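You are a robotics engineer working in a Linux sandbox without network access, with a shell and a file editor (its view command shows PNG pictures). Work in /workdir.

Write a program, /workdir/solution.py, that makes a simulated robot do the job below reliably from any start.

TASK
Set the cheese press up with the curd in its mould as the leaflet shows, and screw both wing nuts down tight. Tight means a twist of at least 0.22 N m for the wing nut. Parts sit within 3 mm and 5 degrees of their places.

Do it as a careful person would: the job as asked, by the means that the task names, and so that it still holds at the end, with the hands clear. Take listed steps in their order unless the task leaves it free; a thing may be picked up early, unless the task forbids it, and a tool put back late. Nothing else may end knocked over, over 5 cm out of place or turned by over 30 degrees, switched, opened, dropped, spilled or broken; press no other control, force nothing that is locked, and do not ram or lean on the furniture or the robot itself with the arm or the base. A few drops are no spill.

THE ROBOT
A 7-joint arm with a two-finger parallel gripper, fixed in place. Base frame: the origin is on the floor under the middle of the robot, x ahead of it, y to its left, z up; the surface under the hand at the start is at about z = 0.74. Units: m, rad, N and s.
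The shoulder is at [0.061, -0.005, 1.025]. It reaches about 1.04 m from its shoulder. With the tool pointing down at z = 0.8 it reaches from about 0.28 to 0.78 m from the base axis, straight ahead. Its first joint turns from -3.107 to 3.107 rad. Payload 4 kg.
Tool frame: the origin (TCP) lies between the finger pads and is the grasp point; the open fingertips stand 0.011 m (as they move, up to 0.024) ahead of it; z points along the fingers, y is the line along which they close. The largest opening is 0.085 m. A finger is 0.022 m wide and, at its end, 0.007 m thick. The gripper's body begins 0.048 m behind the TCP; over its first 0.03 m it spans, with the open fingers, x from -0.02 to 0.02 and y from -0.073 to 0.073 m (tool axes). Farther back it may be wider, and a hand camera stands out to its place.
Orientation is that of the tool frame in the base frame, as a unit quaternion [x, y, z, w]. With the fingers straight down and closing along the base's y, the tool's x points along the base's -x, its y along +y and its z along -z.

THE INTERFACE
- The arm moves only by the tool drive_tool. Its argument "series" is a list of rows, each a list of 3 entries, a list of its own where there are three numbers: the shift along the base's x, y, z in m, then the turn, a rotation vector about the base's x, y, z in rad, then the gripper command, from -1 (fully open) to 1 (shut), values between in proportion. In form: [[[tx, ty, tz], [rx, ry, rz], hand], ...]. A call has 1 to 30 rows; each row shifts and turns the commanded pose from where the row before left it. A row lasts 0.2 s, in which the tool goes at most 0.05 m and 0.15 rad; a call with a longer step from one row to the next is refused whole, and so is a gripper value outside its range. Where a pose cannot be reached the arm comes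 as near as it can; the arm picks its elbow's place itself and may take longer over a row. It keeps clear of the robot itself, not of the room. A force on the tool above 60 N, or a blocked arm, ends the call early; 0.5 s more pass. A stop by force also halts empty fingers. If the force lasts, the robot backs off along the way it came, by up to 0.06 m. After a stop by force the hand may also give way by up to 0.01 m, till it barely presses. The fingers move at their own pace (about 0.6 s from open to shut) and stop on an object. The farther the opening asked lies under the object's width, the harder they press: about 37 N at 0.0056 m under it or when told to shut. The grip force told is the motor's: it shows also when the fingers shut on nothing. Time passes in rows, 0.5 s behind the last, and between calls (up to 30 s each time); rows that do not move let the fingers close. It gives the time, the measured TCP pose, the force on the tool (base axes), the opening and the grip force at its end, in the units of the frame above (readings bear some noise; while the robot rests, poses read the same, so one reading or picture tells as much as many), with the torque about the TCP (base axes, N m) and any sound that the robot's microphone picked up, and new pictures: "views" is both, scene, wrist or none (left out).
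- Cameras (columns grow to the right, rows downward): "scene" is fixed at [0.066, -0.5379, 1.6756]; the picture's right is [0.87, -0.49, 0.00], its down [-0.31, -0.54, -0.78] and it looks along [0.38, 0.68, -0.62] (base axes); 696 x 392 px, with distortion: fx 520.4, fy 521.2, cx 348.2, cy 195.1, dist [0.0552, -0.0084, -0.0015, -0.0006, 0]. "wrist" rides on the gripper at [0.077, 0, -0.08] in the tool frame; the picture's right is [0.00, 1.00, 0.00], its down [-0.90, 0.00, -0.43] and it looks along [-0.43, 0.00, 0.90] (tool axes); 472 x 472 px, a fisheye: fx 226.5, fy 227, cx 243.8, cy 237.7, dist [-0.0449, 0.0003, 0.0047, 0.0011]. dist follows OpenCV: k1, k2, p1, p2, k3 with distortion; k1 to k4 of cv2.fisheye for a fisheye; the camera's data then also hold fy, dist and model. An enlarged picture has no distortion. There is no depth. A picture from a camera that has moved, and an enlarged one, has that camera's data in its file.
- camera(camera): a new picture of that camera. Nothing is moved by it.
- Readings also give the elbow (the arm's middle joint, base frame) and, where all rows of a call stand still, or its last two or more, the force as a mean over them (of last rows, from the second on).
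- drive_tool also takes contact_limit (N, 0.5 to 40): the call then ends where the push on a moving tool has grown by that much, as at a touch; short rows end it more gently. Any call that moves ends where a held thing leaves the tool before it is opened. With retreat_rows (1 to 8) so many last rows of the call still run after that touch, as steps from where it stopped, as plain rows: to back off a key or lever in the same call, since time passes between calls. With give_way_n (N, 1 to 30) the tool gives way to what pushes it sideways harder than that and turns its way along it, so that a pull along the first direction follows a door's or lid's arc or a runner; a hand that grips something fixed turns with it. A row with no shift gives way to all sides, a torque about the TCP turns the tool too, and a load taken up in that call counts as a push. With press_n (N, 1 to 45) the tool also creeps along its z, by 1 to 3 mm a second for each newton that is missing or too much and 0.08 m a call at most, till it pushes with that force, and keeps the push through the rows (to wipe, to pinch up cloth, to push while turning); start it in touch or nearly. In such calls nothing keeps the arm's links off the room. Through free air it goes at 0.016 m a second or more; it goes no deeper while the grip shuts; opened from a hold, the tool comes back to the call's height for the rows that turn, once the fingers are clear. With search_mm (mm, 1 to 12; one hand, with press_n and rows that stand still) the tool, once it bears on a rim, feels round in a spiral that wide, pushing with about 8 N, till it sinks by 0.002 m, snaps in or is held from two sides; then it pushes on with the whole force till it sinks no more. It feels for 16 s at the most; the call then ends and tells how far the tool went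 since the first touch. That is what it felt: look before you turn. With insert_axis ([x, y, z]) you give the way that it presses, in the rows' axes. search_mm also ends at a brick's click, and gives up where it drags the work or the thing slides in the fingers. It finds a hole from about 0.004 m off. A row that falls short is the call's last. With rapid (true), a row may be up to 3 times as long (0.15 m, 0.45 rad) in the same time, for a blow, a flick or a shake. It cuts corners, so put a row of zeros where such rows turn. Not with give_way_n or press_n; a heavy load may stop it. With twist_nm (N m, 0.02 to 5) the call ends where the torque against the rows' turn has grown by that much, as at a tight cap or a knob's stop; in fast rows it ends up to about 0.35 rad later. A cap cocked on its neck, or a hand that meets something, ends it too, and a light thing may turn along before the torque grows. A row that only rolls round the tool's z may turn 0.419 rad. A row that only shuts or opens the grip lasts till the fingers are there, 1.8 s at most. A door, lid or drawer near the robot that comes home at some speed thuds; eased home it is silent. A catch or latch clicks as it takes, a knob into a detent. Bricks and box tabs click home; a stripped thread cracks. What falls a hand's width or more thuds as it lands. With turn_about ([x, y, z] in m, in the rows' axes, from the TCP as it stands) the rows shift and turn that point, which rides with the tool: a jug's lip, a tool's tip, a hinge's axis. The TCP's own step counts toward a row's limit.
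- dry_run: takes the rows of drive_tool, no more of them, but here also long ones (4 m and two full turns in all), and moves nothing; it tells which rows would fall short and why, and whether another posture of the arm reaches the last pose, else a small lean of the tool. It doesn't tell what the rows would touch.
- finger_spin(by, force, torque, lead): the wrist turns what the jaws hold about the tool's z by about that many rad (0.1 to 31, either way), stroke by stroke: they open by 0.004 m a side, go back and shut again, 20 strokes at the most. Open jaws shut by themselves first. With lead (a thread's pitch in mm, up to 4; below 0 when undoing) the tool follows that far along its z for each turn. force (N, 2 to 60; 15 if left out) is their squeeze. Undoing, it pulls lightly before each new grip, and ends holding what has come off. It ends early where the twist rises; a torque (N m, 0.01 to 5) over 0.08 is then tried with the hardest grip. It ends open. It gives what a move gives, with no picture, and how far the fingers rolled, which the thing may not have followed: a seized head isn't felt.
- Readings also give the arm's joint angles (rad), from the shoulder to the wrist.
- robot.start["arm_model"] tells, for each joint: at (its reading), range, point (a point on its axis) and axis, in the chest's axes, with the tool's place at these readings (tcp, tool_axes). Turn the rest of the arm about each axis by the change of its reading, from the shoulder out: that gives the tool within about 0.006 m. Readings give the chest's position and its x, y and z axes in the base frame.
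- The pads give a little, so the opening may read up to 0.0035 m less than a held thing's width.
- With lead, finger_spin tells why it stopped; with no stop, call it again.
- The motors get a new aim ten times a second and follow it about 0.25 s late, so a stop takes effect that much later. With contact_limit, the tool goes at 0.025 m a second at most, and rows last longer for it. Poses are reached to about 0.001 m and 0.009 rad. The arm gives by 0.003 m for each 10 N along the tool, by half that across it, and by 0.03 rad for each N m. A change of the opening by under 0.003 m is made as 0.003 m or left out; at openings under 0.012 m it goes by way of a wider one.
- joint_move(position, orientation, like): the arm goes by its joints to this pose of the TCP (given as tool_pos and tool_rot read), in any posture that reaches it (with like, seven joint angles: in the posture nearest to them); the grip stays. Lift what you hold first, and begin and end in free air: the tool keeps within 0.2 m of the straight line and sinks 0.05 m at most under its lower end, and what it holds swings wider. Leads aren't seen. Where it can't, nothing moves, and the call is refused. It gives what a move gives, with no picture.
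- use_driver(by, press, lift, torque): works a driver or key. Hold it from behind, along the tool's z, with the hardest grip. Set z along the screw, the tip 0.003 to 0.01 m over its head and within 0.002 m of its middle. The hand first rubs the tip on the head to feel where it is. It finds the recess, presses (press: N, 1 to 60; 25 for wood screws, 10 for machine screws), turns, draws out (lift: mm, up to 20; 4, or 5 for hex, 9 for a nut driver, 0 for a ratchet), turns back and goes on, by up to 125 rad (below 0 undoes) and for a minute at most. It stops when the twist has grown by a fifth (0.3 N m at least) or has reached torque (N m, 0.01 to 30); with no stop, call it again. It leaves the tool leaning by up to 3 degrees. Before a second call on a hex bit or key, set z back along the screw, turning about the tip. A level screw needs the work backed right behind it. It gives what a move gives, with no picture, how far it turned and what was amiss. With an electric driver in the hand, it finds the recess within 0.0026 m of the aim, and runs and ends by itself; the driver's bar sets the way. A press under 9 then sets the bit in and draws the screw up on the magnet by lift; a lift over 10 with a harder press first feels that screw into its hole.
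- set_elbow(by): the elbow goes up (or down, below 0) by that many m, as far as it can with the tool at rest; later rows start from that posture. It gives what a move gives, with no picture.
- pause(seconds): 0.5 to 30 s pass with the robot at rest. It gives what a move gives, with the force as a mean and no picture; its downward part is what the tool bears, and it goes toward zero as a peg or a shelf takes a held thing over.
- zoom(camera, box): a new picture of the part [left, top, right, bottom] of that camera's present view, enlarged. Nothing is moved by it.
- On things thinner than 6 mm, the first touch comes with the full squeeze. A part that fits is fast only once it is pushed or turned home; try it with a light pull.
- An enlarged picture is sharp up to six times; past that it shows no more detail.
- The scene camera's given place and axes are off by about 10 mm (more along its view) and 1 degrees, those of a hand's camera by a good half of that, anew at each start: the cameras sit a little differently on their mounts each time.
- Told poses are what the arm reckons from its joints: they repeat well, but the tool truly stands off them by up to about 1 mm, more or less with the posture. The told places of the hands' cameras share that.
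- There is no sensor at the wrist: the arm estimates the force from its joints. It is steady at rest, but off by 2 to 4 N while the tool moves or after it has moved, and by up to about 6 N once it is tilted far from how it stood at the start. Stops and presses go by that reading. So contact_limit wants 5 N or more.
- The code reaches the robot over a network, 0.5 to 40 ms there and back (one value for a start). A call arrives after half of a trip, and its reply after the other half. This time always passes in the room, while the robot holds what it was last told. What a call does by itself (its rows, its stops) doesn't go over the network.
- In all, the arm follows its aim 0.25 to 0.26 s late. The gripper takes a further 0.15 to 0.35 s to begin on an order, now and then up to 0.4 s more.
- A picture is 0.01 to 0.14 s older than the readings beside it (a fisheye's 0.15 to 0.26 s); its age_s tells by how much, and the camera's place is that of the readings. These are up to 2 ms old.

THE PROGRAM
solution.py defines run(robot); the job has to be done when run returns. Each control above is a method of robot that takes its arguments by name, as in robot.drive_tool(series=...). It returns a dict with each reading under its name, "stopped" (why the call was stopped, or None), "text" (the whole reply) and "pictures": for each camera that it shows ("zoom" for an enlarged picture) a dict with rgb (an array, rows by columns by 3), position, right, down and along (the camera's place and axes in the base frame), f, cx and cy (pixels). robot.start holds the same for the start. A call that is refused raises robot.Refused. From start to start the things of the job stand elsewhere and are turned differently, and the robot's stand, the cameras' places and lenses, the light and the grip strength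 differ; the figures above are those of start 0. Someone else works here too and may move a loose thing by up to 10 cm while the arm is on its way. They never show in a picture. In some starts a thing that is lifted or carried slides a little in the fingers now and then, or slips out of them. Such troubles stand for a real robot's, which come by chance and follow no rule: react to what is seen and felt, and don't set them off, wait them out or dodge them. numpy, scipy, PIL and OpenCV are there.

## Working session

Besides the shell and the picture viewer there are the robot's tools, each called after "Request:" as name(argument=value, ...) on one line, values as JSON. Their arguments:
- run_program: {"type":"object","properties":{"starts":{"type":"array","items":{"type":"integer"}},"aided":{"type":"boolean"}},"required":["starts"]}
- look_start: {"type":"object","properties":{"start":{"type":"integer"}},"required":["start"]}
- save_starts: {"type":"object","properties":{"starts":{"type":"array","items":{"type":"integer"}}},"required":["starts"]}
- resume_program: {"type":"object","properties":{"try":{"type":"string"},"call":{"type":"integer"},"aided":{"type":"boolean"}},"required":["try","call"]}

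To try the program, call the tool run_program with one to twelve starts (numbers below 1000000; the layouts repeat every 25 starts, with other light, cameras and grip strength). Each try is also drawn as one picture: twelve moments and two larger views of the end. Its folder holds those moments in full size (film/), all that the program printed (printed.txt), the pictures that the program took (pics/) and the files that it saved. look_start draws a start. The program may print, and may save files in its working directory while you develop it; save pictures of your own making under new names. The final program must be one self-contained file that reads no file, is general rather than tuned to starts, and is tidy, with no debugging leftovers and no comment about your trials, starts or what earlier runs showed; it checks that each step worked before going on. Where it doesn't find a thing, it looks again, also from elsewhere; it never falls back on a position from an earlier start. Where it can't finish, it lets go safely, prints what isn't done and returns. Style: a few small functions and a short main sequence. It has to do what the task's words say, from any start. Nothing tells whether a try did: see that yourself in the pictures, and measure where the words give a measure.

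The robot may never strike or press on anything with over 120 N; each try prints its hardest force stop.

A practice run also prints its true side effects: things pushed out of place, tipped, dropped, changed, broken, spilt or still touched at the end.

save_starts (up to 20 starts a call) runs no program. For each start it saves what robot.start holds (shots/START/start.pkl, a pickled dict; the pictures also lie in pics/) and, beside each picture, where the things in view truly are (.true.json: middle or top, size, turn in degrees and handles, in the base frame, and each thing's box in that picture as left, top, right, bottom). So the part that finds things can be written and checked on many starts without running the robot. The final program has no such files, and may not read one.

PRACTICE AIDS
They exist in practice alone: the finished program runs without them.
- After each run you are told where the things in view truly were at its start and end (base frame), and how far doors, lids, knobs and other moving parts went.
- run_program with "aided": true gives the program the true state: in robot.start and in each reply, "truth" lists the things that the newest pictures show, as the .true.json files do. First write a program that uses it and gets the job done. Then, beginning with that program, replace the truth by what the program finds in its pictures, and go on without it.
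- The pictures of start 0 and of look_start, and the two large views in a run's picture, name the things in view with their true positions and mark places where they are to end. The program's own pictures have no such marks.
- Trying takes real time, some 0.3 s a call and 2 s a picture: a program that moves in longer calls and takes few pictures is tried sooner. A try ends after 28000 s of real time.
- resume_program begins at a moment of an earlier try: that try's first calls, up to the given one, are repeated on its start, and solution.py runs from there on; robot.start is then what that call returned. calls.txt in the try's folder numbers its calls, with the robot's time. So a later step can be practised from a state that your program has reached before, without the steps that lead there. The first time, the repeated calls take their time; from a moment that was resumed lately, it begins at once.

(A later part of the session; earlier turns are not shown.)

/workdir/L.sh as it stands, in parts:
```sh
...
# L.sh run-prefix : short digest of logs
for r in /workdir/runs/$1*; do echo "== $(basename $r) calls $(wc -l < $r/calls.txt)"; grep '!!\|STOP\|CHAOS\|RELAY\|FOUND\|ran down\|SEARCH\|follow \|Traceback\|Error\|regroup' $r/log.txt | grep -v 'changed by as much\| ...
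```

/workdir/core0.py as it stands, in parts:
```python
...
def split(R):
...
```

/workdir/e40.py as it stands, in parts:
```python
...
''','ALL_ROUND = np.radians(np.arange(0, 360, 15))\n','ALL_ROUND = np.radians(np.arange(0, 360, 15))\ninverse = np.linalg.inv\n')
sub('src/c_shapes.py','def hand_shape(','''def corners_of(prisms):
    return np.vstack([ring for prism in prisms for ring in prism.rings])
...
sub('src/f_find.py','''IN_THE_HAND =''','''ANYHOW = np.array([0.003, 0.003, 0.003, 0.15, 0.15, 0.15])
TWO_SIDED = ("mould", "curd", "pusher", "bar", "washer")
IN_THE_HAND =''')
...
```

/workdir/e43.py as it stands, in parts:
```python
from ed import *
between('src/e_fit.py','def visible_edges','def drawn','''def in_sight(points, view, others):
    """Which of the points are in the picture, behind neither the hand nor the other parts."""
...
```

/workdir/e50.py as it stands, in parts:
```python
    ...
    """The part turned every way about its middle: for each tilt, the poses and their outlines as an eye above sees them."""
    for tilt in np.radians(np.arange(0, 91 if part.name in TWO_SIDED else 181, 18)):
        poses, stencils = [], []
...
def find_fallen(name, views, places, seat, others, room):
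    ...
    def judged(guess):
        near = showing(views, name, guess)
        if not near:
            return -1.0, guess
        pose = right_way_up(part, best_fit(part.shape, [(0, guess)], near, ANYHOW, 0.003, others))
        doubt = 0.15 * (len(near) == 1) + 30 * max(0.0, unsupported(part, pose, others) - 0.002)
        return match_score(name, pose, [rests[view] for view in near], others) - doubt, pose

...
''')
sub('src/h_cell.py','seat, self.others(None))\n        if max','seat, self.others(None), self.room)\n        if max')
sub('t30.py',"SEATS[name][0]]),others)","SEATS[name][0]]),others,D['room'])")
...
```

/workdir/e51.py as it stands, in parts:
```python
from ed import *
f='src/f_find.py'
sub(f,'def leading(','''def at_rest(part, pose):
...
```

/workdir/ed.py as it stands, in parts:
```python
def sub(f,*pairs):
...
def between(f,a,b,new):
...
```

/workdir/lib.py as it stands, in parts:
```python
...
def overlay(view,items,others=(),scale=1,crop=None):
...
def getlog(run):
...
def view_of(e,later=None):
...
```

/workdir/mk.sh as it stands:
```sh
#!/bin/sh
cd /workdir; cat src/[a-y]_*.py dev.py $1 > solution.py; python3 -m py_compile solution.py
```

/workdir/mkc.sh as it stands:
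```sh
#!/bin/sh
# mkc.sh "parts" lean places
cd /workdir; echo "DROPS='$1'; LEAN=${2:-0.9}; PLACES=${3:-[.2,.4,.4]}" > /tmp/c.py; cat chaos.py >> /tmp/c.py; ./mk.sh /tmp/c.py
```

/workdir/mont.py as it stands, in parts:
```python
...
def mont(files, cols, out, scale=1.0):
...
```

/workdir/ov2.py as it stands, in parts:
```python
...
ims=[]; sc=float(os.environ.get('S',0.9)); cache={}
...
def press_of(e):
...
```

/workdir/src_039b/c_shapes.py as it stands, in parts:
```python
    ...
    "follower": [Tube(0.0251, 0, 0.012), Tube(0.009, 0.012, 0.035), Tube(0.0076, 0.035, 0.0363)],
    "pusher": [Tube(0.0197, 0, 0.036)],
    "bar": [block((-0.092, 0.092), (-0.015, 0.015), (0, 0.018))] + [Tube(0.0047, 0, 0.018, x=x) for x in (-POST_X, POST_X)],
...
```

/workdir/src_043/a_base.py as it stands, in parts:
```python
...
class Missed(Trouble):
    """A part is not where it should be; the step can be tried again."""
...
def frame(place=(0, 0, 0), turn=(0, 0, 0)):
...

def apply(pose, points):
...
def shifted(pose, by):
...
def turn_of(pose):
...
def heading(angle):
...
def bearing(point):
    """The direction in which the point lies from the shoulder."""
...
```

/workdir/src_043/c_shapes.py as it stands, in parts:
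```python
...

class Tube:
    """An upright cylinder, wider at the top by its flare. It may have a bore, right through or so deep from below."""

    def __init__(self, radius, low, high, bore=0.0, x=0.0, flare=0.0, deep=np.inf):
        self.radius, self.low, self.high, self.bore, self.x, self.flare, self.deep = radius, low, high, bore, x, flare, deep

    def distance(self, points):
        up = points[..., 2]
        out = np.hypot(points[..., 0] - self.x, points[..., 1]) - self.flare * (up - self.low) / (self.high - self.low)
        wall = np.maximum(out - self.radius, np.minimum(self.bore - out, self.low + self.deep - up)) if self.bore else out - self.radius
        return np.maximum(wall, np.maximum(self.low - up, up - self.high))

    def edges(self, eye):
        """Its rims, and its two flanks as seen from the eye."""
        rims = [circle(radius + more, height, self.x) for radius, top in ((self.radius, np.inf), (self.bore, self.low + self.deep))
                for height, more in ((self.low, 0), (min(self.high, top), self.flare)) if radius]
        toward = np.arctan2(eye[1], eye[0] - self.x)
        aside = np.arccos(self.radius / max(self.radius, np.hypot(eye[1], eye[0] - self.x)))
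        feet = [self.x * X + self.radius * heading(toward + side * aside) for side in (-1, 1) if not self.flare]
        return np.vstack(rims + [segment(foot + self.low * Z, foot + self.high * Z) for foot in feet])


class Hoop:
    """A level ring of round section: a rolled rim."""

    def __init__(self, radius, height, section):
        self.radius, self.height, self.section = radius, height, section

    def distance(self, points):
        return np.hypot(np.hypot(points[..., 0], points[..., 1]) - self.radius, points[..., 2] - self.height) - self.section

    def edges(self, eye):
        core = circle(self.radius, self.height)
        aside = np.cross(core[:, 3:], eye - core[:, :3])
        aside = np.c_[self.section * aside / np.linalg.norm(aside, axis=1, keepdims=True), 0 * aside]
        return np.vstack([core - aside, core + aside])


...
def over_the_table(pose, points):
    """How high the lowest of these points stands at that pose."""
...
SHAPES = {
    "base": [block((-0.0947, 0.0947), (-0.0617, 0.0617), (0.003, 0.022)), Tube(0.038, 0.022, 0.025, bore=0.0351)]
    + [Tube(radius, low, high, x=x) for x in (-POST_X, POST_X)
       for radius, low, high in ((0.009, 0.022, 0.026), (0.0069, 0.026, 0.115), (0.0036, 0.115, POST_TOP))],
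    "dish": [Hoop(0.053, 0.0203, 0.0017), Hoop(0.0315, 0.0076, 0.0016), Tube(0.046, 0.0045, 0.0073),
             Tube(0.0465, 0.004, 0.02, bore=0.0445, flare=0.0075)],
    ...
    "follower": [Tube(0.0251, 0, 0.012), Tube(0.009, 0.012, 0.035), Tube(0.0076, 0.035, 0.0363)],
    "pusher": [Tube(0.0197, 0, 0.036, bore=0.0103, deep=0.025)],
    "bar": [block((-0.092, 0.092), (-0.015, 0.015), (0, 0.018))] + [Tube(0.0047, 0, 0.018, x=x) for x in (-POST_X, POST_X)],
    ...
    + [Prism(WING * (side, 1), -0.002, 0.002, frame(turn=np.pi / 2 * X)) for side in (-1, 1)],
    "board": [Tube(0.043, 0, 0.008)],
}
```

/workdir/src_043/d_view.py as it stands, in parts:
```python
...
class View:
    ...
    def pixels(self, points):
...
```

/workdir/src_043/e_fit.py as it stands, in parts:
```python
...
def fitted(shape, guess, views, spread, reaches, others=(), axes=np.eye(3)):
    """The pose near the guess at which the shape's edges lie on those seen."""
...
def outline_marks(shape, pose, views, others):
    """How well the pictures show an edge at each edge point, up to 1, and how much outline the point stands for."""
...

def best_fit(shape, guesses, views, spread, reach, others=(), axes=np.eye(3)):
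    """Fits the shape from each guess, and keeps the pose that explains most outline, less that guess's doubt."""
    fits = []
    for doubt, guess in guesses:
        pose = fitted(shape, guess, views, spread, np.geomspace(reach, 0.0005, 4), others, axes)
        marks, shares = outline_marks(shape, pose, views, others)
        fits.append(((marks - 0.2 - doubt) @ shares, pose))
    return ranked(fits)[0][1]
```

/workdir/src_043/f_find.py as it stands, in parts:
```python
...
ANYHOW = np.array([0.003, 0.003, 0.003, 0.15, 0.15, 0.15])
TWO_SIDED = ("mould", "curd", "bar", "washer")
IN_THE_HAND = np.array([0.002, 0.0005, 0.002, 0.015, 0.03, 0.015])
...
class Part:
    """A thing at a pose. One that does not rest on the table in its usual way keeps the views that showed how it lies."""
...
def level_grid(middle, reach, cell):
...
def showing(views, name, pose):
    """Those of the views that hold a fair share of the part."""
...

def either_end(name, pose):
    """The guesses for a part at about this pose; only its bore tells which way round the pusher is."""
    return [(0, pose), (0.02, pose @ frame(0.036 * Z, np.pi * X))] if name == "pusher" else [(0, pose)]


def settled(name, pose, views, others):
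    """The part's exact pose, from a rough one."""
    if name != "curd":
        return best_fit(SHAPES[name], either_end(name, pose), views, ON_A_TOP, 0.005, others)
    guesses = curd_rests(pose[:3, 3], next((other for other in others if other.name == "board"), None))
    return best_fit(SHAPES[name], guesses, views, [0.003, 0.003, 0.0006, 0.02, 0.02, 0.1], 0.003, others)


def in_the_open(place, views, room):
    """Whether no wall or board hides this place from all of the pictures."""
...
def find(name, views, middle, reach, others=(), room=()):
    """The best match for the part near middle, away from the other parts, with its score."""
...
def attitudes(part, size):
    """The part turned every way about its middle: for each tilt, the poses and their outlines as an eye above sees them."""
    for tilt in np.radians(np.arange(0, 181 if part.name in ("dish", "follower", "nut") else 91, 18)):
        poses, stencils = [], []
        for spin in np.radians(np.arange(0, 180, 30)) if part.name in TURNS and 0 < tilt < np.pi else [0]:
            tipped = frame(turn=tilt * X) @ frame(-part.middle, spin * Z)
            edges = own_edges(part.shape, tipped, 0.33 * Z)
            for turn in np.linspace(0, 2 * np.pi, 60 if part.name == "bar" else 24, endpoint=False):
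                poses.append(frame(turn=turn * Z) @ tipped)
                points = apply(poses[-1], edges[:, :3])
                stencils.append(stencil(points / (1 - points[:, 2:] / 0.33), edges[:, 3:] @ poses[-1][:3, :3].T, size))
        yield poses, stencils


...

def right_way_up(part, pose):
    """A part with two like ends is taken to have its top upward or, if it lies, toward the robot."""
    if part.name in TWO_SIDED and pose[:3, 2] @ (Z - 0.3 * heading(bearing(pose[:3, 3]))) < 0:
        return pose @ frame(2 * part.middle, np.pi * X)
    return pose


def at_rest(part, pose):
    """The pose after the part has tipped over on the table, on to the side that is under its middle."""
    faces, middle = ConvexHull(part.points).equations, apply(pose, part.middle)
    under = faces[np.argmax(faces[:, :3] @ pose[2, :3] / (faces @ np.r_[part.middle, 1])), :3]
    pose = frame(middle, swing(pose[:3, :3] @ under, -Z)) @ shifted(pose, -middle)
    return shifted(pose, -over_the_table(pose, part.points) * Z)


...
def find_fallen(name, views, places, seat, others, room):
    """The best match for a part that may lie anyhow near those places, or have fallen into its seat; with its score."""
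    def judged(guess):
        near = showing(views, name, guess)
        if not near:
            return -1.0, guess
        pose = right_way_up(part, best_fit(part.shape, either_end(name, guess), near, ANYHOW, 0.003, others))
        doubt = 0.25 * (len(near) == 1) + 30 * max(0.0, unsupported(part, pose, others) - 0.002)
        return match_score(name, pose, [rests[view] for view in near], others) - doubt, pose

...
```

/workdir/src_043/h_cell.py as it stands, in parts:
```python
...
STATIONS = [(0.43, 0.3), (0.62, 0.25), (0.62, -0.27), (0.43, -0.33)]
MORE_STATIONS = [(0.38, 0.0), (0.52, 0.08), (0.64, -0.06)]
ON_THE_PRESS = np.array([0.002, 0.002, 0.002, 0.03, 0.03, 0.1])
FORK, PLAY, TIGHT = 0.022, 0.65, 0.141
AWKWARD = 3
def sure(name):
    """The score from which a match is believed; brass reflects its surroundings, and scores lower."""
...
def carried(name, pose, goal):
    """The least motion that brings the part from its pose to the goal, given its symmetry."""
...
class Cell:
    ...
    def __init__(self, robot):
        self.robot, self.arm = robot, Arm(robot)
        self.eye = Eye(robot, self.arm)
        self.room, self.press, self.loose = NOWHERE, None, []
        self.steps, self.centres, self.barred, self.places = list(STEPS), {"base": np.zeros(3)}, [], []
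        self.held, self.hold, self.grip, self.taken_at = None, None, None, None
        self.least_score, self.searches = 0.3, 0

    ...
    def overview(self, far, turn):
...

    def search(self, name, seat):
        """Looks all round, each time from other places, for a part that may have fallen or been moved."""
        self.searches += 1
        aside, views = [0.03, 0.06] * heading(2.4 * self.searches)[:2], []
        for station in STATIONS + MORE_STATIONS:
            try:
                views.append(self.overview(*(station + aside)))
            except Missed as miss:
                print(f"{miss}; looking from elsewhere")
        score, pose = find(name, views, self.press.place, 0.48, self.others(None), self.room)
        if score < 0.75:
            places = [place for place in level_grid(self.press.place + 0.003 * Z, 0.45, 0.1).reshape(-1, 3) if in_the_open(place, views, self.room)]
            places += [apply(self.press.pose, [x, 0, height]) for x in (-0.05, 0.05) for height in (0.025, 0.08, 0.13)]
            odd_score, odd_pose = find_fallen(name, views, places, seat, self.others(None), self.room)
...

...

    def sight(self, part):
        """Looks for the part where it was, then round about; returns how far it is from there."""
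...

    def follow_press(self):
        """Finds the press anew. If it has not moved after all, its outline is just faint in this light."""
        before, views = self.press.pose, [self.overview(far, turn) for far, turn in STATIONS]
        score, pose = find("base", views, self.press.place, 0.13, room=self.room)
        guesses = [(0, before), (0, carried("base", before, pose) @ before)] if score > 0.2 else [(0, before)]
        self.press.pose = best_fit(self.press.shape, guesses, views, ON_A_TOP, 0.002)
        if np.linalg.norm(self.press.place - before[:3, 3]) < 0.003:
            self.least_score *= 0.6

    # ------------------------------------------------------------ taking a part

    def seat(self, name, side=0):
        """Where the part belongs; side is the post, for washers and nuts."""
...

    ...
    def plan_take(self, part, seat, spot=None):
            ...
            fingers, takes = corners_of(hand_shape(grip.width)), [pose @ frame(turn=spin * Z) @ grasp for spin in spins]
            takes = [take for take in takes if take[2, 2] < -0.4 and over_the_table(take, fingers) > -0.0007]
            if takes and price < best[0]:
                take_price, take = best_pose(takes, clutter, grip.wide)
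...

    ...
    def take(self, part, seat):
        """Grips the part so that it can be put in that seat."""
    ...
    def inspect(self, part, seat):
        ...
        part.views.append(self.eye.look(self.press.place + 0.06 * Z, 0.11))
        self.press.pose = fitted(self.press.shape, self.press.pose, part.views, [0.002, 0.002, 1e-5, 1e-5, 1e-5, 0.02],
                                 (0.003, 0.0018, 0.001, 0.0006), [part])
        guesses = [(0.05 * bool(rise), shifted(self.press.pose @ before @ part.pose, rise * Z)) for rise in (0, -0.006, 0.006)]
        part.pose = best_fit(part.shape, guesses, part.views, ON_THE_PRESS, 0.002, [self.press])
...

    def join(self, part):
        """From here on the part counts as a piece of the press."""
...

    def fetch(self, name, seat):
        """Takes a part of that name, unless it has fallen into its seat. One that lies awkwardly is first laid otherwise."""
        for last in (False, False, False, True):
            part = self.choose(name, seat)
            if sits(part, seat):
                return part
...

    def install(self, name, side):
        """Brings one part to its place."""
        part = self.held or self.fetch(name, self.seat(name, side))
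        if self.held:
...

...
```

```bash
cd /workdir && export OMP_NUM_THREADS=1 && awk '$1>=567 && $1<=572 || $1>=642 && $1<=665 || $1>=724 && $1<=784' runs/043_start84/log.txt | sed 's/drive_tool stopped in//; s/; the commanded pose[^[]*//' | cut -c1-170; cat > t41.py <<'E'
from lib import *
from ov2 import press_of
L=getlog('043_start77'); FLIP=frame(.036*Z,np.pi*X)
SEAM=[Tube(0.0197, 0, 0.026, bore=0.0103), Tube(0.0197, 0.026, 0.036)]
pose=[p for k,p in [e for e in L if e['n']>270][0]['loose'] if k=='pusher'][0]; ims=[]
for e in [e for e in L if 248<e['n']<284]:
    v=view_of(e); o=[press_of(e)]; s=''
    for sh in (SHAPES['pusher'],SEAM):
        for p in (pose,pose@FLIP):
            m,w=outline_marks(sh,p,[v],o); s+=' %.1f'%((m-.2)@w if len(m) else 0)
        s+=' |'
    print(e['n'],e['stack'][-1],s)
    if showing([v],'pusher',pose):
        u=v.pixels(apply(pose,.018*Z)[None])[0]*2; r=int(.04*v.focal/np.linalg.norm(v.camera[:3,3]-pose[:3,3])*2)
        ims.append(cv2.resize(cv2.getRectSubPix(overlay(v,[(SHAPES['pusher'],pose)],o,2),(2*r,2*r),(float(u[0]),float(u[1]))),(180,180)))
mont(ims,5,'pics/m.png')
L=getlog('043_start76'); E=[e for e in L if 578<e['n']<=583]; V=[view_of(e) for e in E]; P=press_of(E[0])
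for reach in (.003,.006,.01,.015):
    p=fitted(P.shape,P.pose,V,[.006,.006,1e-5,1e-5,1e-5,.06],np.geomspace(reach,.0005,4)); m,w=outline_marks(P.shape,p,V,[])
    print(reach,p[:3,3]*1e3,np.degrees(turn_of(p)[2]),(m-.2)@w,[(t['centre'],t['yaw']) for t in E[-1]['truth'] if t['name']=='press base'])
E
python3 t41.py
```

```text
567 FOUND nut odd nut 0.45 fallen 0.56 (70 s) [ 125.4 -403.2  754.9] err [ 0.7 -0.3  2. ] tilt 121/119
567 choose nut  err [ 0.7 -0.3  2. ] tilt 121/119
567   RELAY [ 31.9 -46.4  74.9] up 0.0
567   plan nut price 9.14 take 16/-41 w 41
571   sight  moved 2.1 err [ 0.  -0.4  0.5] tilt 118/119
571   plan nut price 203.69 take 5/-41 w 41
571 !! take the nut cannot be got at 0.09  [([0.384, -0.577, 0.892], 0), ([0.119, -0.411, 0.747], 119)]
642 FOUND nut odd nut 0.43 fallen 0.56 (82 s) [ 125.3 -403.   754.6] err [ 0.7 -0.3  1.9] tilt 120/119
642 choose nut  err [ 0.7 -0.3  1.9] tilt 120/119
642   RELAY [ 31.9 -46.4  74.9] up 0.0
642   plan nut price 9.14 take 15/-40 w 41
646   sight  moved 1.1 err [ 0.1 -0.5  1. ] tilt 120/119
646   plan nut price 9.14 take 15/-41 w 41
651   sight  moved 0.2 err [ 0.2 -0.5  1.1] tilt 119/119
656   hold 0.65 slid [0.3 0.8 0.4] [-0.1  0.4  0.5] err [-0.5 -0.5  1. ] tilt 119/119
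656   took w 41.9 g 15.7 [-2.   1.  -0.9  1.7  0.7  1.  -1.2]
661 set down
724 FOUND nut odd nut 0.39 fallen 0.52 (88 s) [ 324.4 -453.1  754.4] err [ 0.3 -0.1  0.7] tilt 125/119
724 choose nut  err [ 0.3 -0.1  0.7] tilt 125/119
724   RELAY [ 40. -45.  74.] up 1.0
724   plan nut price 36.85 take 6/118 w 41
728   sight  moved 0.6 err [0.  0.  1.5] tilt 124/119
728   plan nut price 27.78 take 19/117 w 41
733   sight  moved 0.4 err [ 0.3 -0.   1.3] tilt 124/119
738   hold 0.71 slid [-0.4  0.3  0.7] [ 0.3  3.9 -0.3] err [-0.6 -0.1  1.3] tilt 120/119
738   took w 41.9 g 16.3 [-1.4  1.2 -1.1  1.7  1.5  1.3  0.8]
744 set down
766 FOUND nut odd nut 0.41 fallen 0.57 (103 s) [ 399.8 -450.1  754.5] err [-0.6 -0.3  1.1] tilt 124/119
766 choose nut  err [-0.6 -0.3  1.1] tilt 124/119
766   RELAY [ 31.9 -46.4  74.9] up 0.0
766   plan nut price 9.14 take 19/51 w 41
770   sight  moved 0.7 err [-0.9 -0.4  1.8] tilt 123/119
770   plan nut price 9.14 take 18/51 w 41
775   sight  moved 0.3 err [-0.7 -0.4  1.5] tilt 123/119
780   hold 0.74 slid [0.3 0.  1. ] [ 0.2  3.  -0.1] err [ 1.  -0.9  1.8] tilt 120/119
780   took w 41.9 g 16.6 [-1.1  1.2 -0.8  1.   0.9  1.5  0.3]
781    STOP  row 25: the held thing left the tool[0.2, -0.5, -0.9] [0.05, 0.01, 0.19]
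783 !! check_hold the nut has left the fingers 0.09  [([0.384, -0.577, 0.892], 0), ([0.363, -0.442, 0.748], 90)]
251 search pusher  34.7 35.1 | 19.7 29.4 |
254 search pusher  0.0 0.0 | 0.0 0.0 |
257 search pusher  0.0 0.0 | 0.0 0.0 |
260 search pusher  49.5 58.3 | 41.9 60.2 |
263 search pusher  43.3 43.2 | 29.9 40.4 |
266 search pusher  34.6 36.0 | 20.9 27.3 |
269 search pusher  0.0 0.0 | 0.0 0.0 |
273 sight pusher  10.7 10.2 | 6.7 16.2 |
278 sight pusher  23.5 22.4 | 21.5 29.1 |
283 check_hold  9.7 9.7 | 4.3 11.5 |
0.003 [639.61 360.35 740.01] 63.27395480548478 138.7966383551787 [([0.64, 0.358, 0.816], 59.0)]
0.006 [640.19 357.39 740.01] 58.882803381650916 458.9978958293188 [([0.64, 0.358, 0.816], 59.0)]
0.01 [640.2  357.39 740.01] 58.8894166878906 458.9937424950369 [([0.64, 0.358, 0.816], 59.0)]
0.015 [640.21 357.39 740.01] 58.90498946246179 458.68582391973126 [([0.64, 0.358, 0.816], 59.0)]
```

View /workdir/pics/m.png

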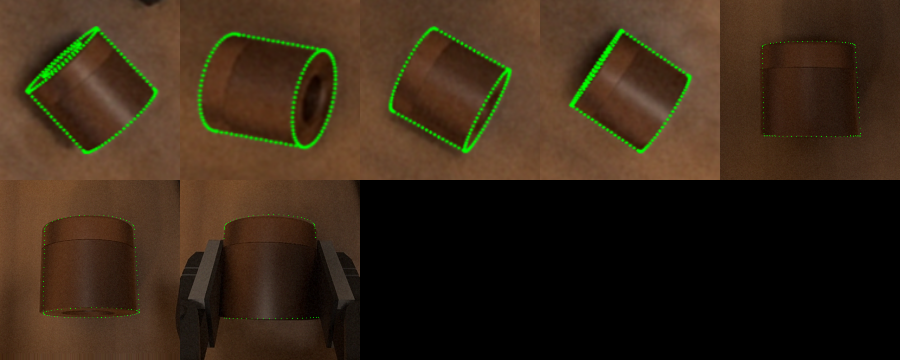

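```bash
cd /workdir && cat > stats.py <<'E'
import sys,glob,re,collections
S=collections.defaultdict(lambda:collections.defaultdict(list))
for r in sorted(glob.glob('runs/%s*/log.txt'%sys.argv[1])):
    name=None
    for l in open(r):
        w=l.split()
        if len(w)<3: continue
        if w[1]=='survey':
            for k,v in re.findall(r'([a-z]+) (-?\d\.\d\d)',l): S[k]['survey'].append(float(v))
        if w[1]=='choose': name=w[2]
        if w[1]=='sight' and w[2]==name: S[name]['sight'].append(float(w[3]))
        if w[1] in('hold','line','seat'): S[name][w[1]].append(float(w[2]))
        if w[1]=='took': S[name]['g'].append(float(w[5]))
for k,d in S.items(): print('%-9s'%k,' | '.join('%s %s~%.2f'%(a,' '.join('%.2f'%x for x in sorted(v)[:3]),sorted(v)[len(v)//2]) for a,v in d.items()))
E
python3 stats.py 043
```

```text
base      survey 0.66 0.70 0.70~0.76
dish      survey 0.69 0.70 0.74~0.81 | sight 0.00 0.00 0.46~0.69 | hold 0.53 0.66 0.67~0.75 | g 16.30 22.60 22.60~30.60 | line 0.58 0.60 0.67~0.81 | seat 0.56 0.59 0.64~0.74
mould     survey 0.61 0.70 0.70~0.77 | sight 0.36 0.44 0.48~0.74 | hold 0.58 0.63 0.67~0.78 | g 17.00 18.00 18.40~19.70 | line 0.56 0.62 0.65~0.73 | seat 0.72 0.72 0.80~0.84
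curd      survey 0.82 0.84 0.85~0.89 | sight 0.60 0.71 0.81~0.88 | hold 0.63 0.64 0.67~0.78 | g 0.90 1.00 1.20~1.60 | line 0.67 0.67 0.68~0.81 | seat 0.40 0.43 0.51~0.66
bar       survey 0.73 0.77 0.79~0.87 | sight 0.63 0.70 0.76~0.90 | hold 0.41 0.46 0.64~0.87 | g 18.10 24.30 24.70~30.20 | line 0.71 0.77 0.78~0.83 | seat 0.57 0.68 0.69~0.74
follower  survey 0.74 0.77 0.78~0.83 | sight 0.71 0.72 0.72~0.79 | hold 0.63 0.64 0.65~0.69 | g 13.70 13.90 17.80~24.20 | line 0.71 0.73 0.75~0.79 | seat 0.52 0.53 0.53~0.65
washer    survey 0.77 0.84 0.84~0.92 | sight 0.45 0.65 0.74~0.90 | hold 0.72 0.73 0.74~0.85 | g 19.40 19.70 20.10~31.20 | line 0.54 0.54 0.62~0.75 | seat 0.73 0.75 0.75~0.82
nut       survey 0.60 0.62 0.63~0.67 | sight 0.00 0.55 0.66~0.73 | hold 0.63 0.63 0.64~0.72 | g 15.70 16.10 16.10~24.30 | line 0.65 0.66 0.67~0.76 | seat 0.51 0.52 0.52~0.60
pusher    survey 0.61 0.64 0.65~0.73 | sight 0.41 0.50 0.54~0.71 | hold 0.57 0.67 0.70~0.76 | g 19.80 21.50 24.30~32.60 | line 0.69 0.70 0.73~0.78 | seat 0.54 0.63 0.66~0.75
board     survey 0.11 0.76 0.80~0.90
```

```bash
cd /workdir && export OMP_NUM_THREADS=1 && grep -n "changed by as much" runs/043_start75/log.txt | cut -c1-60 | head -20; grep -B4 -A6 "install\|!! " runs/043_start75/log.txt | sed 's/drive_tool stopped in//; s/; the commanded pose[^[]*//' | cut -c1-190 | head -30; python3 - <<'E'
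from ed import *
between('src/c_shapes.py','class Tube:','class Hoop:',open('src_039b/c_shapes.py').read().split('class Tube:')[1].split('class Hoop:')[0].join(['class Tube:','']))
sub('src/c_shapes.py','[Tube(0.0197, 0, 0.036, bore=0.0103, deep=0.025)]','[Tube(0.0197, 0, 0.036)]',
'''    "board": [Tube(0.043, 0, 0.008)],
}
''','''    "board": [Tube(0.043, 0, 0.008)],
}
PUSHER_IN_DETAIL = [Tube(0.0197, 0, 0.026, bore=0.0103), Tube(0.0197, 0.026, 0.036)]
''')
between('src/f_find.py','def either_end','def settled(','')
sub('src/f_find.py','TWO_SIDED = ("mould", "curd", "bar", "washer")','TWO_SIDED = ("mould", "curd", "pusher", "bar", "washer")',
'either_end(name, pose)','[(0, pose)]','either_end(name, guess)','[(0, guess)]',
'181 if part.name in ("dish", "follower", "nut") else 91','91 if part.name in TWO_SIDED else 181')
between('src/f_find.py','def right_way_up','def at_rest(','''def right_way_up(part, pose, views, others):
    """Only its bore and the seam of its cap tell the pusher's ends apart. Of two like ends, the upper or nearer is the top."""
    ways = [pose, pose @ frame(2 * part.middle, np.pi * X)]
    if part.name == "pusher":
        return max(ways, key=lambda way: outline_shown(PUSHER_IN_DETAIL, way, views, others))
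    return max(ways, key=lambda way: way[:3, 2] @ (Z - 0.3 * heading(bearing(pose[:3, 3])))) if part.name in TWO_SIDED else pose


''')
sub('src/f_find.py','pose = right_way_up(part, best_fit(part.shape, [(0, guess)], near, ANYHOW, 0.003, others))','pose = right_way_up(part, best_fit(part.shape, [(0, guess)], near, ANYHOW, 0.003, others), near, others)')
between('src/e_fit.py','def best_fit(',None,'''def outline_shown(shape, pose, views, others, doubt=0.0):
    """How much of the pictures' outlines the shape explains; edges of it that do not show count against it."""
    marks, shares = outline_marks(shape, pose, views, others)
    return (marks - 0.2 - doubt) @ shares


def best_fit(shape, guesses, views, spread, reach, others=(), axes=np.eye(3)):
    """Fits the shape from each guess, and keeps the pose that explains most outline, less that guess's doubt."""
    fits = [(doubt, fitted(shape, guess, views, spread, np.geomspace(reach, 0.0005, 4), others, axes)) for doubt, guess in guesses]
    return max(fits, key=lambda fit: outline_shown(shape, fit[1], views, others, fit[0]))[1]
''')
between('src/h_cell.py','    def search(self','    def sight(','''    def look_round(self):
        """Pictures of the whole table, each time from other places. The press is found anew in them."""
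        self.rounds += 1
        aside, views = [0.03, 0.06] * heading(2.4 * self.rounds)[:2], []
        for station in STATIONS + MORE_STATIONS:
            try:
                views.append(self.overview(*(station + aside)))
            except Missed as miss:
                print(f"{miss}; looking from elsewhere")
        score, pose = find("base", views, self.press.place, 0.13, room=self.room)
        self.track_press(views, guess=carried("base", self.press.pose, pose) @ self.press.pose if score > 0.2 else None)
        return views

    def track_press(self, views, others=(), guess=None):
        """Measures where the press stands now; it is not fixed, and slides as the nuts get tight."""
        shape, pose = self.press.shape, self.press.pose
        slid = fitted(shape, pose if guess is None else guess, views, SLIDING, (0.01, 0.005), others)
        self.press.pose = best_fit(shape, [(0, pose), (0.02, slid)], views, SLIDING, 0.003, others)

    def search(self, name, side):
        """Finds a part that may have fallen or been moved."""
        views, others = self.look_round(), self.others(None)
        score, pose = find(name, views, self.press.place, 0.48, others, self.room)
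        if score < 0.75:
            places = [place for place in level_grid(self.press.place + 0.003 * Z, 0.45, 0.1).reshape(-1, 3) if in_the_open(place, views, self.room)]
            places += [apply(self.press.pose, [x, 0, height]) for x in (-0.05, 0.05) for height in (0.025, 0.08, 0.13)]
            odd_score, odd_pose = find_fallen(name, views, places, self.seat(name, side), others, self.room)
            if max(score, odd_score + 0.1) < sure(name):
                raise Missed(f"no {name} is to be seen")
            if odd_score > score + 0.08:
                return Part(name, odd_pose, views)
        pose = right_way_up(Part(name, pose), pose, views, others)
        return Part(name, pose, views if pose[2, 2] < -0.5 else ())

    def choose(self, name, side):
        """The part of that name to take next: a fallen one, else the one that lies nearest to the seat."""
        known = [part for part in self.loose if part.name == name]
        if len(known) < [step[0] for step in self.steps].count(name):
            known.append(self.search(name, side))
            self.loose.append(known[-1])
        return min(known, key=lambda part: np.linalg.norm(part.place - self.seat(name, side)[:3, 3]) - bool(part.views))

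''')
between('src/h_cell.py','    def follow_press(self','    # ------------------------------------------------------------ taking','''    def follow_press(self):
        """Finds the press anew. If it has not moved after all, its outline is just faint in this light."""
        before = self.press.place
        self.look_round()
        if np.linalg.norm(self.press.place - before) < 0.003:
            self.least_score *= 0.6

''')
sub('src/h_cell.py','self.least_score, self.searches = 0.3, 0','self.least_score, self.rounds = 0.3, 0',
'''        self.press.pose = fitted(self.press.shape, self.press.pose, part.views, [0.002, 0.002, 1e-5, 1e-5, 1e-5, 0.02],
                                 (0.003, 0.0018, 0.001, 0.0006), [part])
''','''        self.track_press(part.views, [part])
''','FORK, PLAY','SLIDING = np.array([0.004, 0.004, 1e-5, 1e-5, 1e-5, 0.04])\nFORK, PLAY',
'''    def fetch(self, name, seat):''','''    def fetch(self, name, side):''','''            part = self.choose(name, seat)
''','''            part, seat = self.choose(name, side), self.seat(name, side)
''','self.fetch(name, self.seat(name, side))','self.fetch(name, side)',
'''            takes = [take for take in takes if take[2, 2] < -0.4 and over_the_table(take, fingers) > -0.0007]
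''','''            takes = [shifted(take, max(0.0, 0.0005 - over_the_table(take, fingers)) * Z) for take in takes
                     if take[2, 2] < -0.4 and over_the_table(take, fingers) > -0.003]
''')
E
python3 t30.py 043_start77:269:pusher 042_start36:420:pusher 042_start35:327:pusher 041_start36:359:pusher
```

```text
87:273    STOP drive_tool stopped in row 8: the force on the
102:307    STOP drive_tool stopped in row 7: the force on th
118:341    STOP drive_tool stopped in row 10: the force on t
129:364    STOP drive_tool stopped in row 10: the force on t
139:386    STOP drive_tool stopped in row 11: the force on t
147:402    STOP drive_tool stopped in row 2: the force on th
148:402 !! put the arm stopped: stopped in row 2: the force 
171:504    STOP drive_tool stopped in row 6: the force on th
395   line 0.83 [  0.7   0.5 -40.2] [-0.  -0.3 -0. ]
399   hold 0.76 slid [-0.   0.2 -0. ] [-0.1 -0.1  0.1] err [ 1.5 -0.7  0.2] tilt 0/0
399   line 0.73 [ -0.5   0.2 -12. ] [-0.2 -0.3 -0. ]
402    STOP  row 2: the force on the tool changed by as much as was asked[-2.7, -2.3, -0.8] [0.38, 0.03, 0.41]
402 !! put the arm stopped: stopped in row 2: the force on the tool changed by as much as was asked[]
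407   hold 0.71 slid [-0.5  0.  -0.2] [0.  0.7 0.1] err [-0.3  0.4  0.3] tilt 1/1
407   line 0.76 [ -2.6  -1.  -30.9] [-0.8 -0.6  0. ]
411   hold 0.75 slid [-0.1  0.2 -0. ] [-0.   0.3 -0.1] err [-0.5  1.2  0.1] tilt 0/0
411   line 0.67 [  0.3   1.1 -12.8] [ 0.  -0.2 -0. ]
415   put 77/77 [-0.6  1.7 -1.7  1.2  0.5  1.2  1.4]
420   seat 0.66 0.09 [-1.6 -0.4  0.9] err [-0.1  0.5  0.5] tilt 1/0 press err [-0.8  0.1  0. ] tilt 0/0
043_start77:269:pusher usual 0.32 odd 0.72 (1 s, 31 s) ranks [(0, 0.61), (1, 0.52), (2, 0.51), (3, 0.5)] at [445.05 254.79 760.27] tilt 90 col 0.09 uns 0.5 truth [(array([ 1.05, -0.21,  0.27]), 90)]
042_start36:420:pusher usual 0.83 odd 0.82 (1 s, 30 s) ranks [(0, 0.52), (1, 0.52), (2, 0.52), (3, 0.51)] at [605.97 166.61 758.44] tilt 179 col 0.01 uns 0.2 truth [(array([-0.03,  0.61,  0.44]), 180)]
042_start35:327:pusher usual 0.38 odd 0.82 (1 s, 22 s) ranks [(0, 0.56), (1, 0.46), (2, 0.45), (3, 0.44)] at [518.01  58.89 759.43] tilt 91 col 0.04 uns 0.4 truth [(array([ 0.01,  0.89, -0.57]), 90)]
041_start36:359:pusher usual 0.44 odd 0.63 (1 s, 30 s) ranks [(1, 0.47), (2, 0.46), (3, 0.46), (4, 0.45)] at [678.45 235.32 759.57] tilt 90 col 0.15 uns 0.2 truth [(array([ 0.45,  0.32, -0.43]), 90)]
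```

View /workdir/pics/m.png

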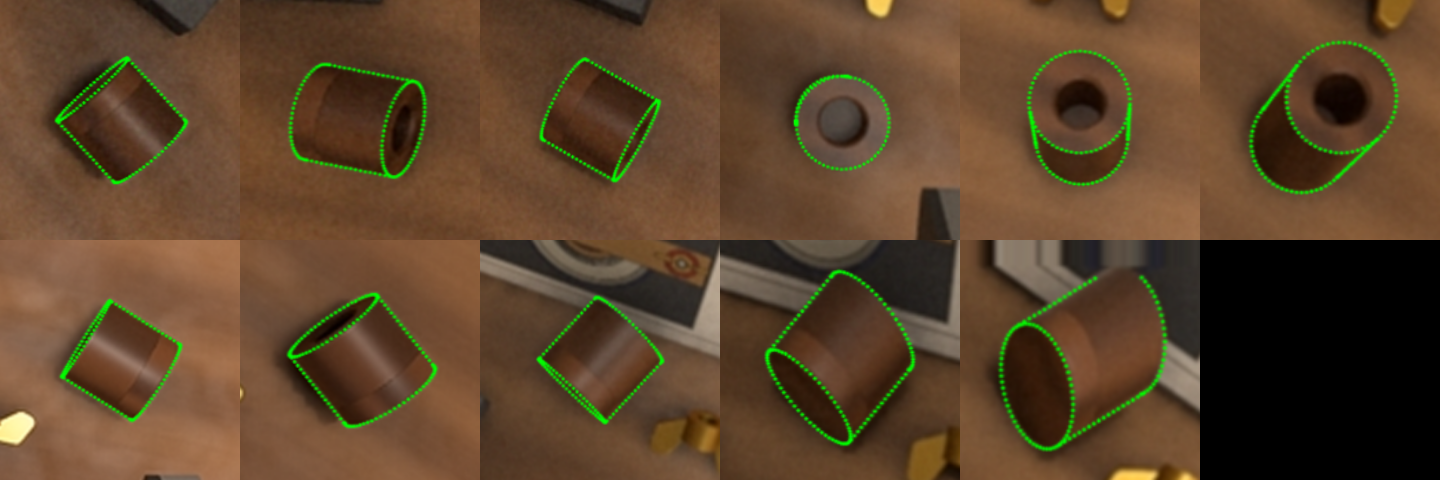

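```bash
cd /workdir && ./mkc.sh "curd bar" 0.5 "[.35,.35,.3]"
```

```text
(no output)
```

Request:
run_program(starts=[101,106,109,112], aided=true)

```text
start 101: the program ran to its end; ended at 1587 s after 731 calls; force stops 0; side effects: none; picture: runs/044_start101/film.png
truly, at the start (base frame, m): press base middle [0.637, 0.363, 0.816], turned 63.0 degrees; whey dish middle [0.66, 0.55, 0.751], turned -90.0 degrees; cheese mould middle [0.539, 0.525, 0.77], turned -83.0 degrees; curd middle [0.67, 0.656, 0.759], turned 80.0 degrees; follower disc middle [0.659, 0.133, 0.758], turned 127.0 degrees; pusher block middle [0.584, 0.18, 0.758], turned -98.0 degrees; press bar middle [0.432, 0.361, 0.749], turned -117.0 degrees; thick washer middle [0.496, 0.132, 0.744], turned -12.0 degrees; thick washer middle [0.384, 0.215, 0.744], turned -92.0 degrees; wing nut middle [0.474, 0.224, 0.748], turned 165.0 degrees; wing nut middle [0.427, 0.103, 0.748], turned -147.0 degrees; tea towel middle [0.569, -0.057, 0.76], its own corners [[0.41, -0.069, 0.741], [0.56, -0.119, 0.741], [0.665, 0.028, 0.741], [0.613, -0.011, 0.768]], 20% lying open; blue mailer left inner wall middle [0.509, -0.253, 0.741], turned to -0.0 degrees (shut 90.0, open 0.0); blue mailer left wall top middle [0.509, -0.288, 0.741], turned to -0.0 degrees (shut 90.0, open 0.0); fudge box middle [0.685, -0.245, 0.75], turned -2.0 degrees; blue mailer left outer wall middle [0.509, -0.324, 0.741], turned to -0.0 degrees (shut 90.0, open 0.0)
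truly, at the end (base frame, m): press base middle [0.646, 0.353, 0.816], turned 56.0 degrees; whey dish middle [0.646, 0.353, 0.773], turned 180.0 degrees; cheese mould middle [0.646, 0.353, 0.799], turned -11.0 degrees; follower disc middle [0.647, 0.353, 0.825], turned -158.0 degrees; pusher block middle [0.646, 0.353, 0.837], turned 168.0 degrees; press bar middle [0.646, 0.352, 0.864], turned -124.0 degrees; thick washer middle [0.605, 0.294, 0.877], turned -61.0 degrees; thick washer middle [0.686, 0.413, 0.877], turned 171.0 degrees; wing nut middle [0.606, 0.294, 0.892], turned 24.0 degrees; wing nut middle [0.686, 0.413, 0.892], turned -12.0 degrees; cheese press leaflet middle [0.851, 0.371, 0.873], turned -90.0 degrees; curd board middle [0.433, 0.55, 0.744], turned 90.0 degrees
truly, parts that move: blue mailer left inner wall turns from 90 (shut) to 0 (open) degrees: -0 at the start, -0 to -0 on the way, -0 at the end; blue mailer left wall top turns from 90 (shut) to 0 (open) degrees: -0 at the start, -0 to -0 on the way, -0 at the end; blue mailer left outer wall turns from 90 (shut) to 0 (open) degrees: -0 at the start, -0 to -0 on the way, -0 at the end; blue mailer left front ear turns from 90 (shut) to 0 (open) degrees: -0 at the start, -0 to -0 on the way, -0 at the end
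the press was not where it had been; trying again
the curd has left the fingers; trying again
the bar has left the fingers; trying again
the washer has left the fingers; trying again
the arm stopped: stopped in row 3: the arm was blocked; the commanded pose is now the measured one; trying again
the nut has left the fingers; trying again
The press is set up and both wing nuts are tight.
cpu 455

start 106: the program ran to its end; ended at 2174 s after 996 calls; force stops 0; side effects: none; picture: runs/044_start106/film.png
truly, at the start (base frame, m): press base middle [0.558, 0.382, 0.816], turned 107.0 degrees; whey dish middle [0.606, 0.604, 0.751], turned 100.0 degrees; cheese mould middle [0.48, 0.562, 0.77], turned -99.0 degrees; curd middle [0.348, 0.541, 0.767], turned -94.0 degrees; follower disc middle [0.618, 0.197, 0.758], turned 86.0 degrees; pusher block middle [0.415, 0.138, 0.758], turned -146.0 degrees; press bar middle [0.413, 0.383, 0.749], turned 89.0 degrees; thick washer middle [0.519, 0.141, 0.744], turned -60.0 degrees; thick washer middle [0.758, 0.124, 0.744], turned 75.0 degrees; wing nut middle [0.34, 0.175, 0.748], turned -93.0 degrees; wing nut middle [0.348, 0.233, 0.748], turned -9.0 degrees; tea towel middle [0.519, -0.057, 0.76], its own corners [[0.36, -0.069, 0.741], [0.51, -0.119, 0.741], [0.615, 0.028, 0.741], [0.563, -0.011, 0.768]], 20% lying open; blue mailer left inner wall middle [0.459, -0.253, 0.741], turned to -0.0 degrees (shut 90.0, open 0.0); blue mailer left wall top middle [0.459, -0.288, 0.741], turned to -0.0 degrees (shut 90.0, open 0.0); fudge box middle [0.635, -0.245, 0.75], turned -2.0 degrees; blue mailer left outer wall middle [0.459, -0.324, 0.741], turned to -0.0 degrees (shut 90.0, open 0.0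)
truly, at the end (base frame, m): press base middle [0.558, 0.382, 0.816], turned 107.0 degrees; whey dish middle [0.558, 0.382, 0.773], turned 42.0 degrees; cheese mould middle [0.558, 0.381, 0.799], turned -2.0 degrees; follower disc middle [0.558, 0.38, 0.825], turned 28.0 degrees; pusher block middle [0.559, 0.38, 0.837], turned -68.0 degrees; press bar middle [0.558, 0.381, 0.864], turned 107.0 degrees; thick washer middle [0.579, 0.313, 0.877], turned 137.0 degrees; thick washer middle [0.538, 0.45, 0.877], turned 121.0 degrees; wing nut middle [0.537, 0.451, 0.892], turned -176.0 degrees; wing nut middle [0.579, 0.313, 0.892], turned 171.0 degrees; curd board middle [0.383, 0.55, 0.744], turned 90.0 degrees; cheese press leaflet middle [0.797, 0.38, 0.873], turned -90.0 degrees
truly, parts that move: blue mailer left inner wall turns from 90 (shut) to 0 (open) degrees: -0 at the start, -0 to -0 on the way, -0 at the end; blue mailer left wall top turns from 90 (shut) to 0 (open) degrees: -0 at the start, -0 to -0 on the way, -0 at the end; blue mailer left outer wall turns from 90 (shut) to 0 (open) degrees: -0 at the start, -0 to -0 on the way, -0 at the end; blue mailer left lid wing turns from 90 (shut) to 0 (open) degrees: 0 at the start, 0 to 0 on the way, 0 at the end
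the curd has left the fingers; trying again
the curd has left the fingers; trying again
the pusher has left the fingers; trying again
the pusher has left the fingers; trying again
the bar has left the fingers; trying again
the nut has left the fingers; trying again
The press is set up and both wing nuts are tight.
cpu 509

start 109: the program ran to its end; ended at 1354 s after 657 calls; force stops 0; side effects: none; picture: runs/044_start109/film.png
truly, at the start (base frame, m): press base middle [0.312, -0.576, 0.816], turned 180.0 degrees; whey dish middle [0.487, -0.667, 0.751], turned 179.0 degrees; cheese mould middle [0.399, -0.45, 0.77], turned 157.0 degrees; curd middle [0.468, -0.545, 0.759], turned -112.0 degrees; follower disc middle [0.251, -0.702, 0.758], turned 98.0 degrees; pusher block middle [0.319, -0.464, 0.758], turned 21.0 degrees; press bar middle [0.579, -0.478, 0.749], turned 94.0 degrees; thick washer middle [0.174, -0.577, 0.744], turned -161.0 degrees; thick washer middle [0.295, -0.405, 0.744], turned 2.0 degrees; wing nut middle [0.065, -0.481, 0.748], turned 145.0 degrees; wing nut middle [0.071, -0.384, 0.748], turned -19.0 degrees; tea towel middle [-0.107, -0.569, 0.76], its own corners [[-0.119, -0.41, 0.741], [-0.169, -0.56, 0.741], [-0.022, -0.665, 0.741], [-0.061, -0.613, 0.768]], 20% lying open; curd board middle [0.5, -0.433, 0.744], turned 0.0 degrees
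truly, at the end (base frame, m): press base middle [0.312, -0.576, 0.816], turned 180.0 degrees; whey dish middle [0.312, -0.577, 0.773], turned 132.0 degrees; cheese mould middle [0.313, -0.577, 0.799], turned 124.0 degrees; follower disc middle [0.313, -0.576, 0.825], turned 7.0 degrees; pusher block middle [0.313, -0.576, 0.837], turned 24.0 degrees; press bar middle [0.631, -0.51, 0.755], turned 98.0 degrees; thick washer middle [0.174, -0.577, 0.744], turned -161.0 degrees; thick washer middle [0.295, -0.405, 0.744], turned 2.0 degrees; wing nut middle [0.065, -0.481, 0.748], turned 145.0 degrees; wing nut middle [0.071, -0.384, 0.748], turned -19.0 degrees; cheese press leaflet middle [0.33, -0.847, 0.873], turned 180.0 degrees; curd board middle [0.5, -0.434, 0.744], turned 0.0 degrees
the curd has left the fingers; trying again
the curd is not on the press; trying again
the pusher has left the fingers; trying again
the bar has left the fingers; trying again
the bar cannot be got at; trying again
the bar cannot be got at; trying again
the bar cannot be got at; trying again
the bar cannot be got at; trying again
the bar cannot be got at; trying again
the bar cannot be got at; trying again
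the bar cannot be got at; trying again
the bar cannot be got at; trying again
the bar cannot be got at; trying again
the bar cannot be got at; trying again
the bar cannot be got at; trying again
Stopped: the same step failed again and again. Not done: bar, washer, washer, nut, nut.
cpu 2523

start 112: the program ran to its end; ended at 974 s after 420 calls; force stops 0; side effects: none; picture: runs/044_start112/film.png
truly, at the start (base frame, m): press base middle [0.552, 0.41, 0.816], turned 168.0 degrees; whey dish middle [0.617, 0.569, 0.751], turned 6.0 degrees; cheese mould middle [0.491, 0.614, 0.77], turned -123.0 degrees; curd middle [0.335, 0.585, 0.763], turned 159.0 degrees; follower disc middle [0.586, 0.225, 0.758], turned -87.0 degrees; pusher block middle [0.361, 0.187, 0.758], turned 55.0 degrees; press bar middle [0.408, 0.36, 0.749], turned 85.0 degrees; thick washer middle [0.646, 0.234, 0.744], turned -26.0 degrees; thick washer middle [0.463, 0.194, 0.744], turned -40.0 degrees; wing nut middle [0.707, 0.139, 0.748], turned 11.0 degrees; wing nut middle [0.466, 0.119, 0.748], turned -138.0 degrees; tea towel middle [0.52, -0.057, 0.76], its own corners [[0.36, -0.069, 0.741], [0.51, -0.119, 0.741], [0.615, 0.028, 0.741], [0.563, -0.011, 0.768]], 20% lying open
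truly, at the end (base frame, m): press base middle [0.552, 0.41, 0.816], turned 168.0 degrees; whey dish middle [0.552, 0.409, 0.773], turned 54.0 degrees; cheese mould middle [0.542, 0.426, 0.805], turned -145.0 degrees; curd middle [0.603, 0.032, 0.766], turned 110.0 degrees; follower disc middle [0.586, 0.225, 0.758], turned -87.0 degrees; pusher block middle [0.361, 0.187, 0.758], turned 55.0 degrees; press bar middle [0.408, 0.36, 0.749], turned 85.0 degrees; thick washer middle [0.646, 0.234, 0.744], turned -26.0 degrees; thick washer middle [0.463, 0.194, 0.744], turned -40.0 degrees; wing nut middle [0.707, 0.139, 0.748], turned 11.0 degrees; wing nut middle [0.466, 0.119, 0.748], turned -138.0 degrees; tea towel middle [0.519, -0.058, 0.76], its own corners [[0.36, -0.069, 0.741], [0.51, -0.119, 0.741], [0.615, 0.028, 0.741], [0.563, -0.012, 0.769]], 20% lying open; fudge box middle [0.635, -0.245, 0.75], turned -2.0 degrees; blue mailer left inner wall middle [0.459, -0.253, 0.741], turned to -0.0 degrees (shut 90.0, open 0.0); blue mailer left wall top middle [0.459, -0.288, 0.741], turned to -0.0 degrees (shut 90.0, open 0.0); blue mailer left back ear middle [0.542, -0.337, 0.741], turned to 0.0 degrees (shut 90.0, open 0.0)
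truly, parts that move: blue mailer left inner wall turns from 90 (shut) to 0 (open) degrees: -0 at the start, -0 to -0 on the way, -0 at the end; blue mailer left wall top turns from 90 (shut) to 0 (open) degrees: -0 at the start, -0 to -0 on the way, -0 at the end; blue mailer left back ear turns from 90 (shut) to 0 (open) degrees: 0 at the start, 0 to 0 on the way, 0 at the end
the curd has left the fingers; trying again
the curd has left the fingers; trying again
no curd is to be seen; trying again
no curd is to be seen; trying again
no curd is to be seen; trying again
no curd is to be seen; trying again
no curd is to be seen; trying again
no curd is to be seen; trying again
no curd is to be seen; trying again
no curd is to be seen; trying again
no curd is to be seen; trying again
the curd is not where it was; trying again
Stopped: the same step failed again and again. Not done: curd, follower, pusher, bar, washer, washer, nut, nut.
cpu 536
```

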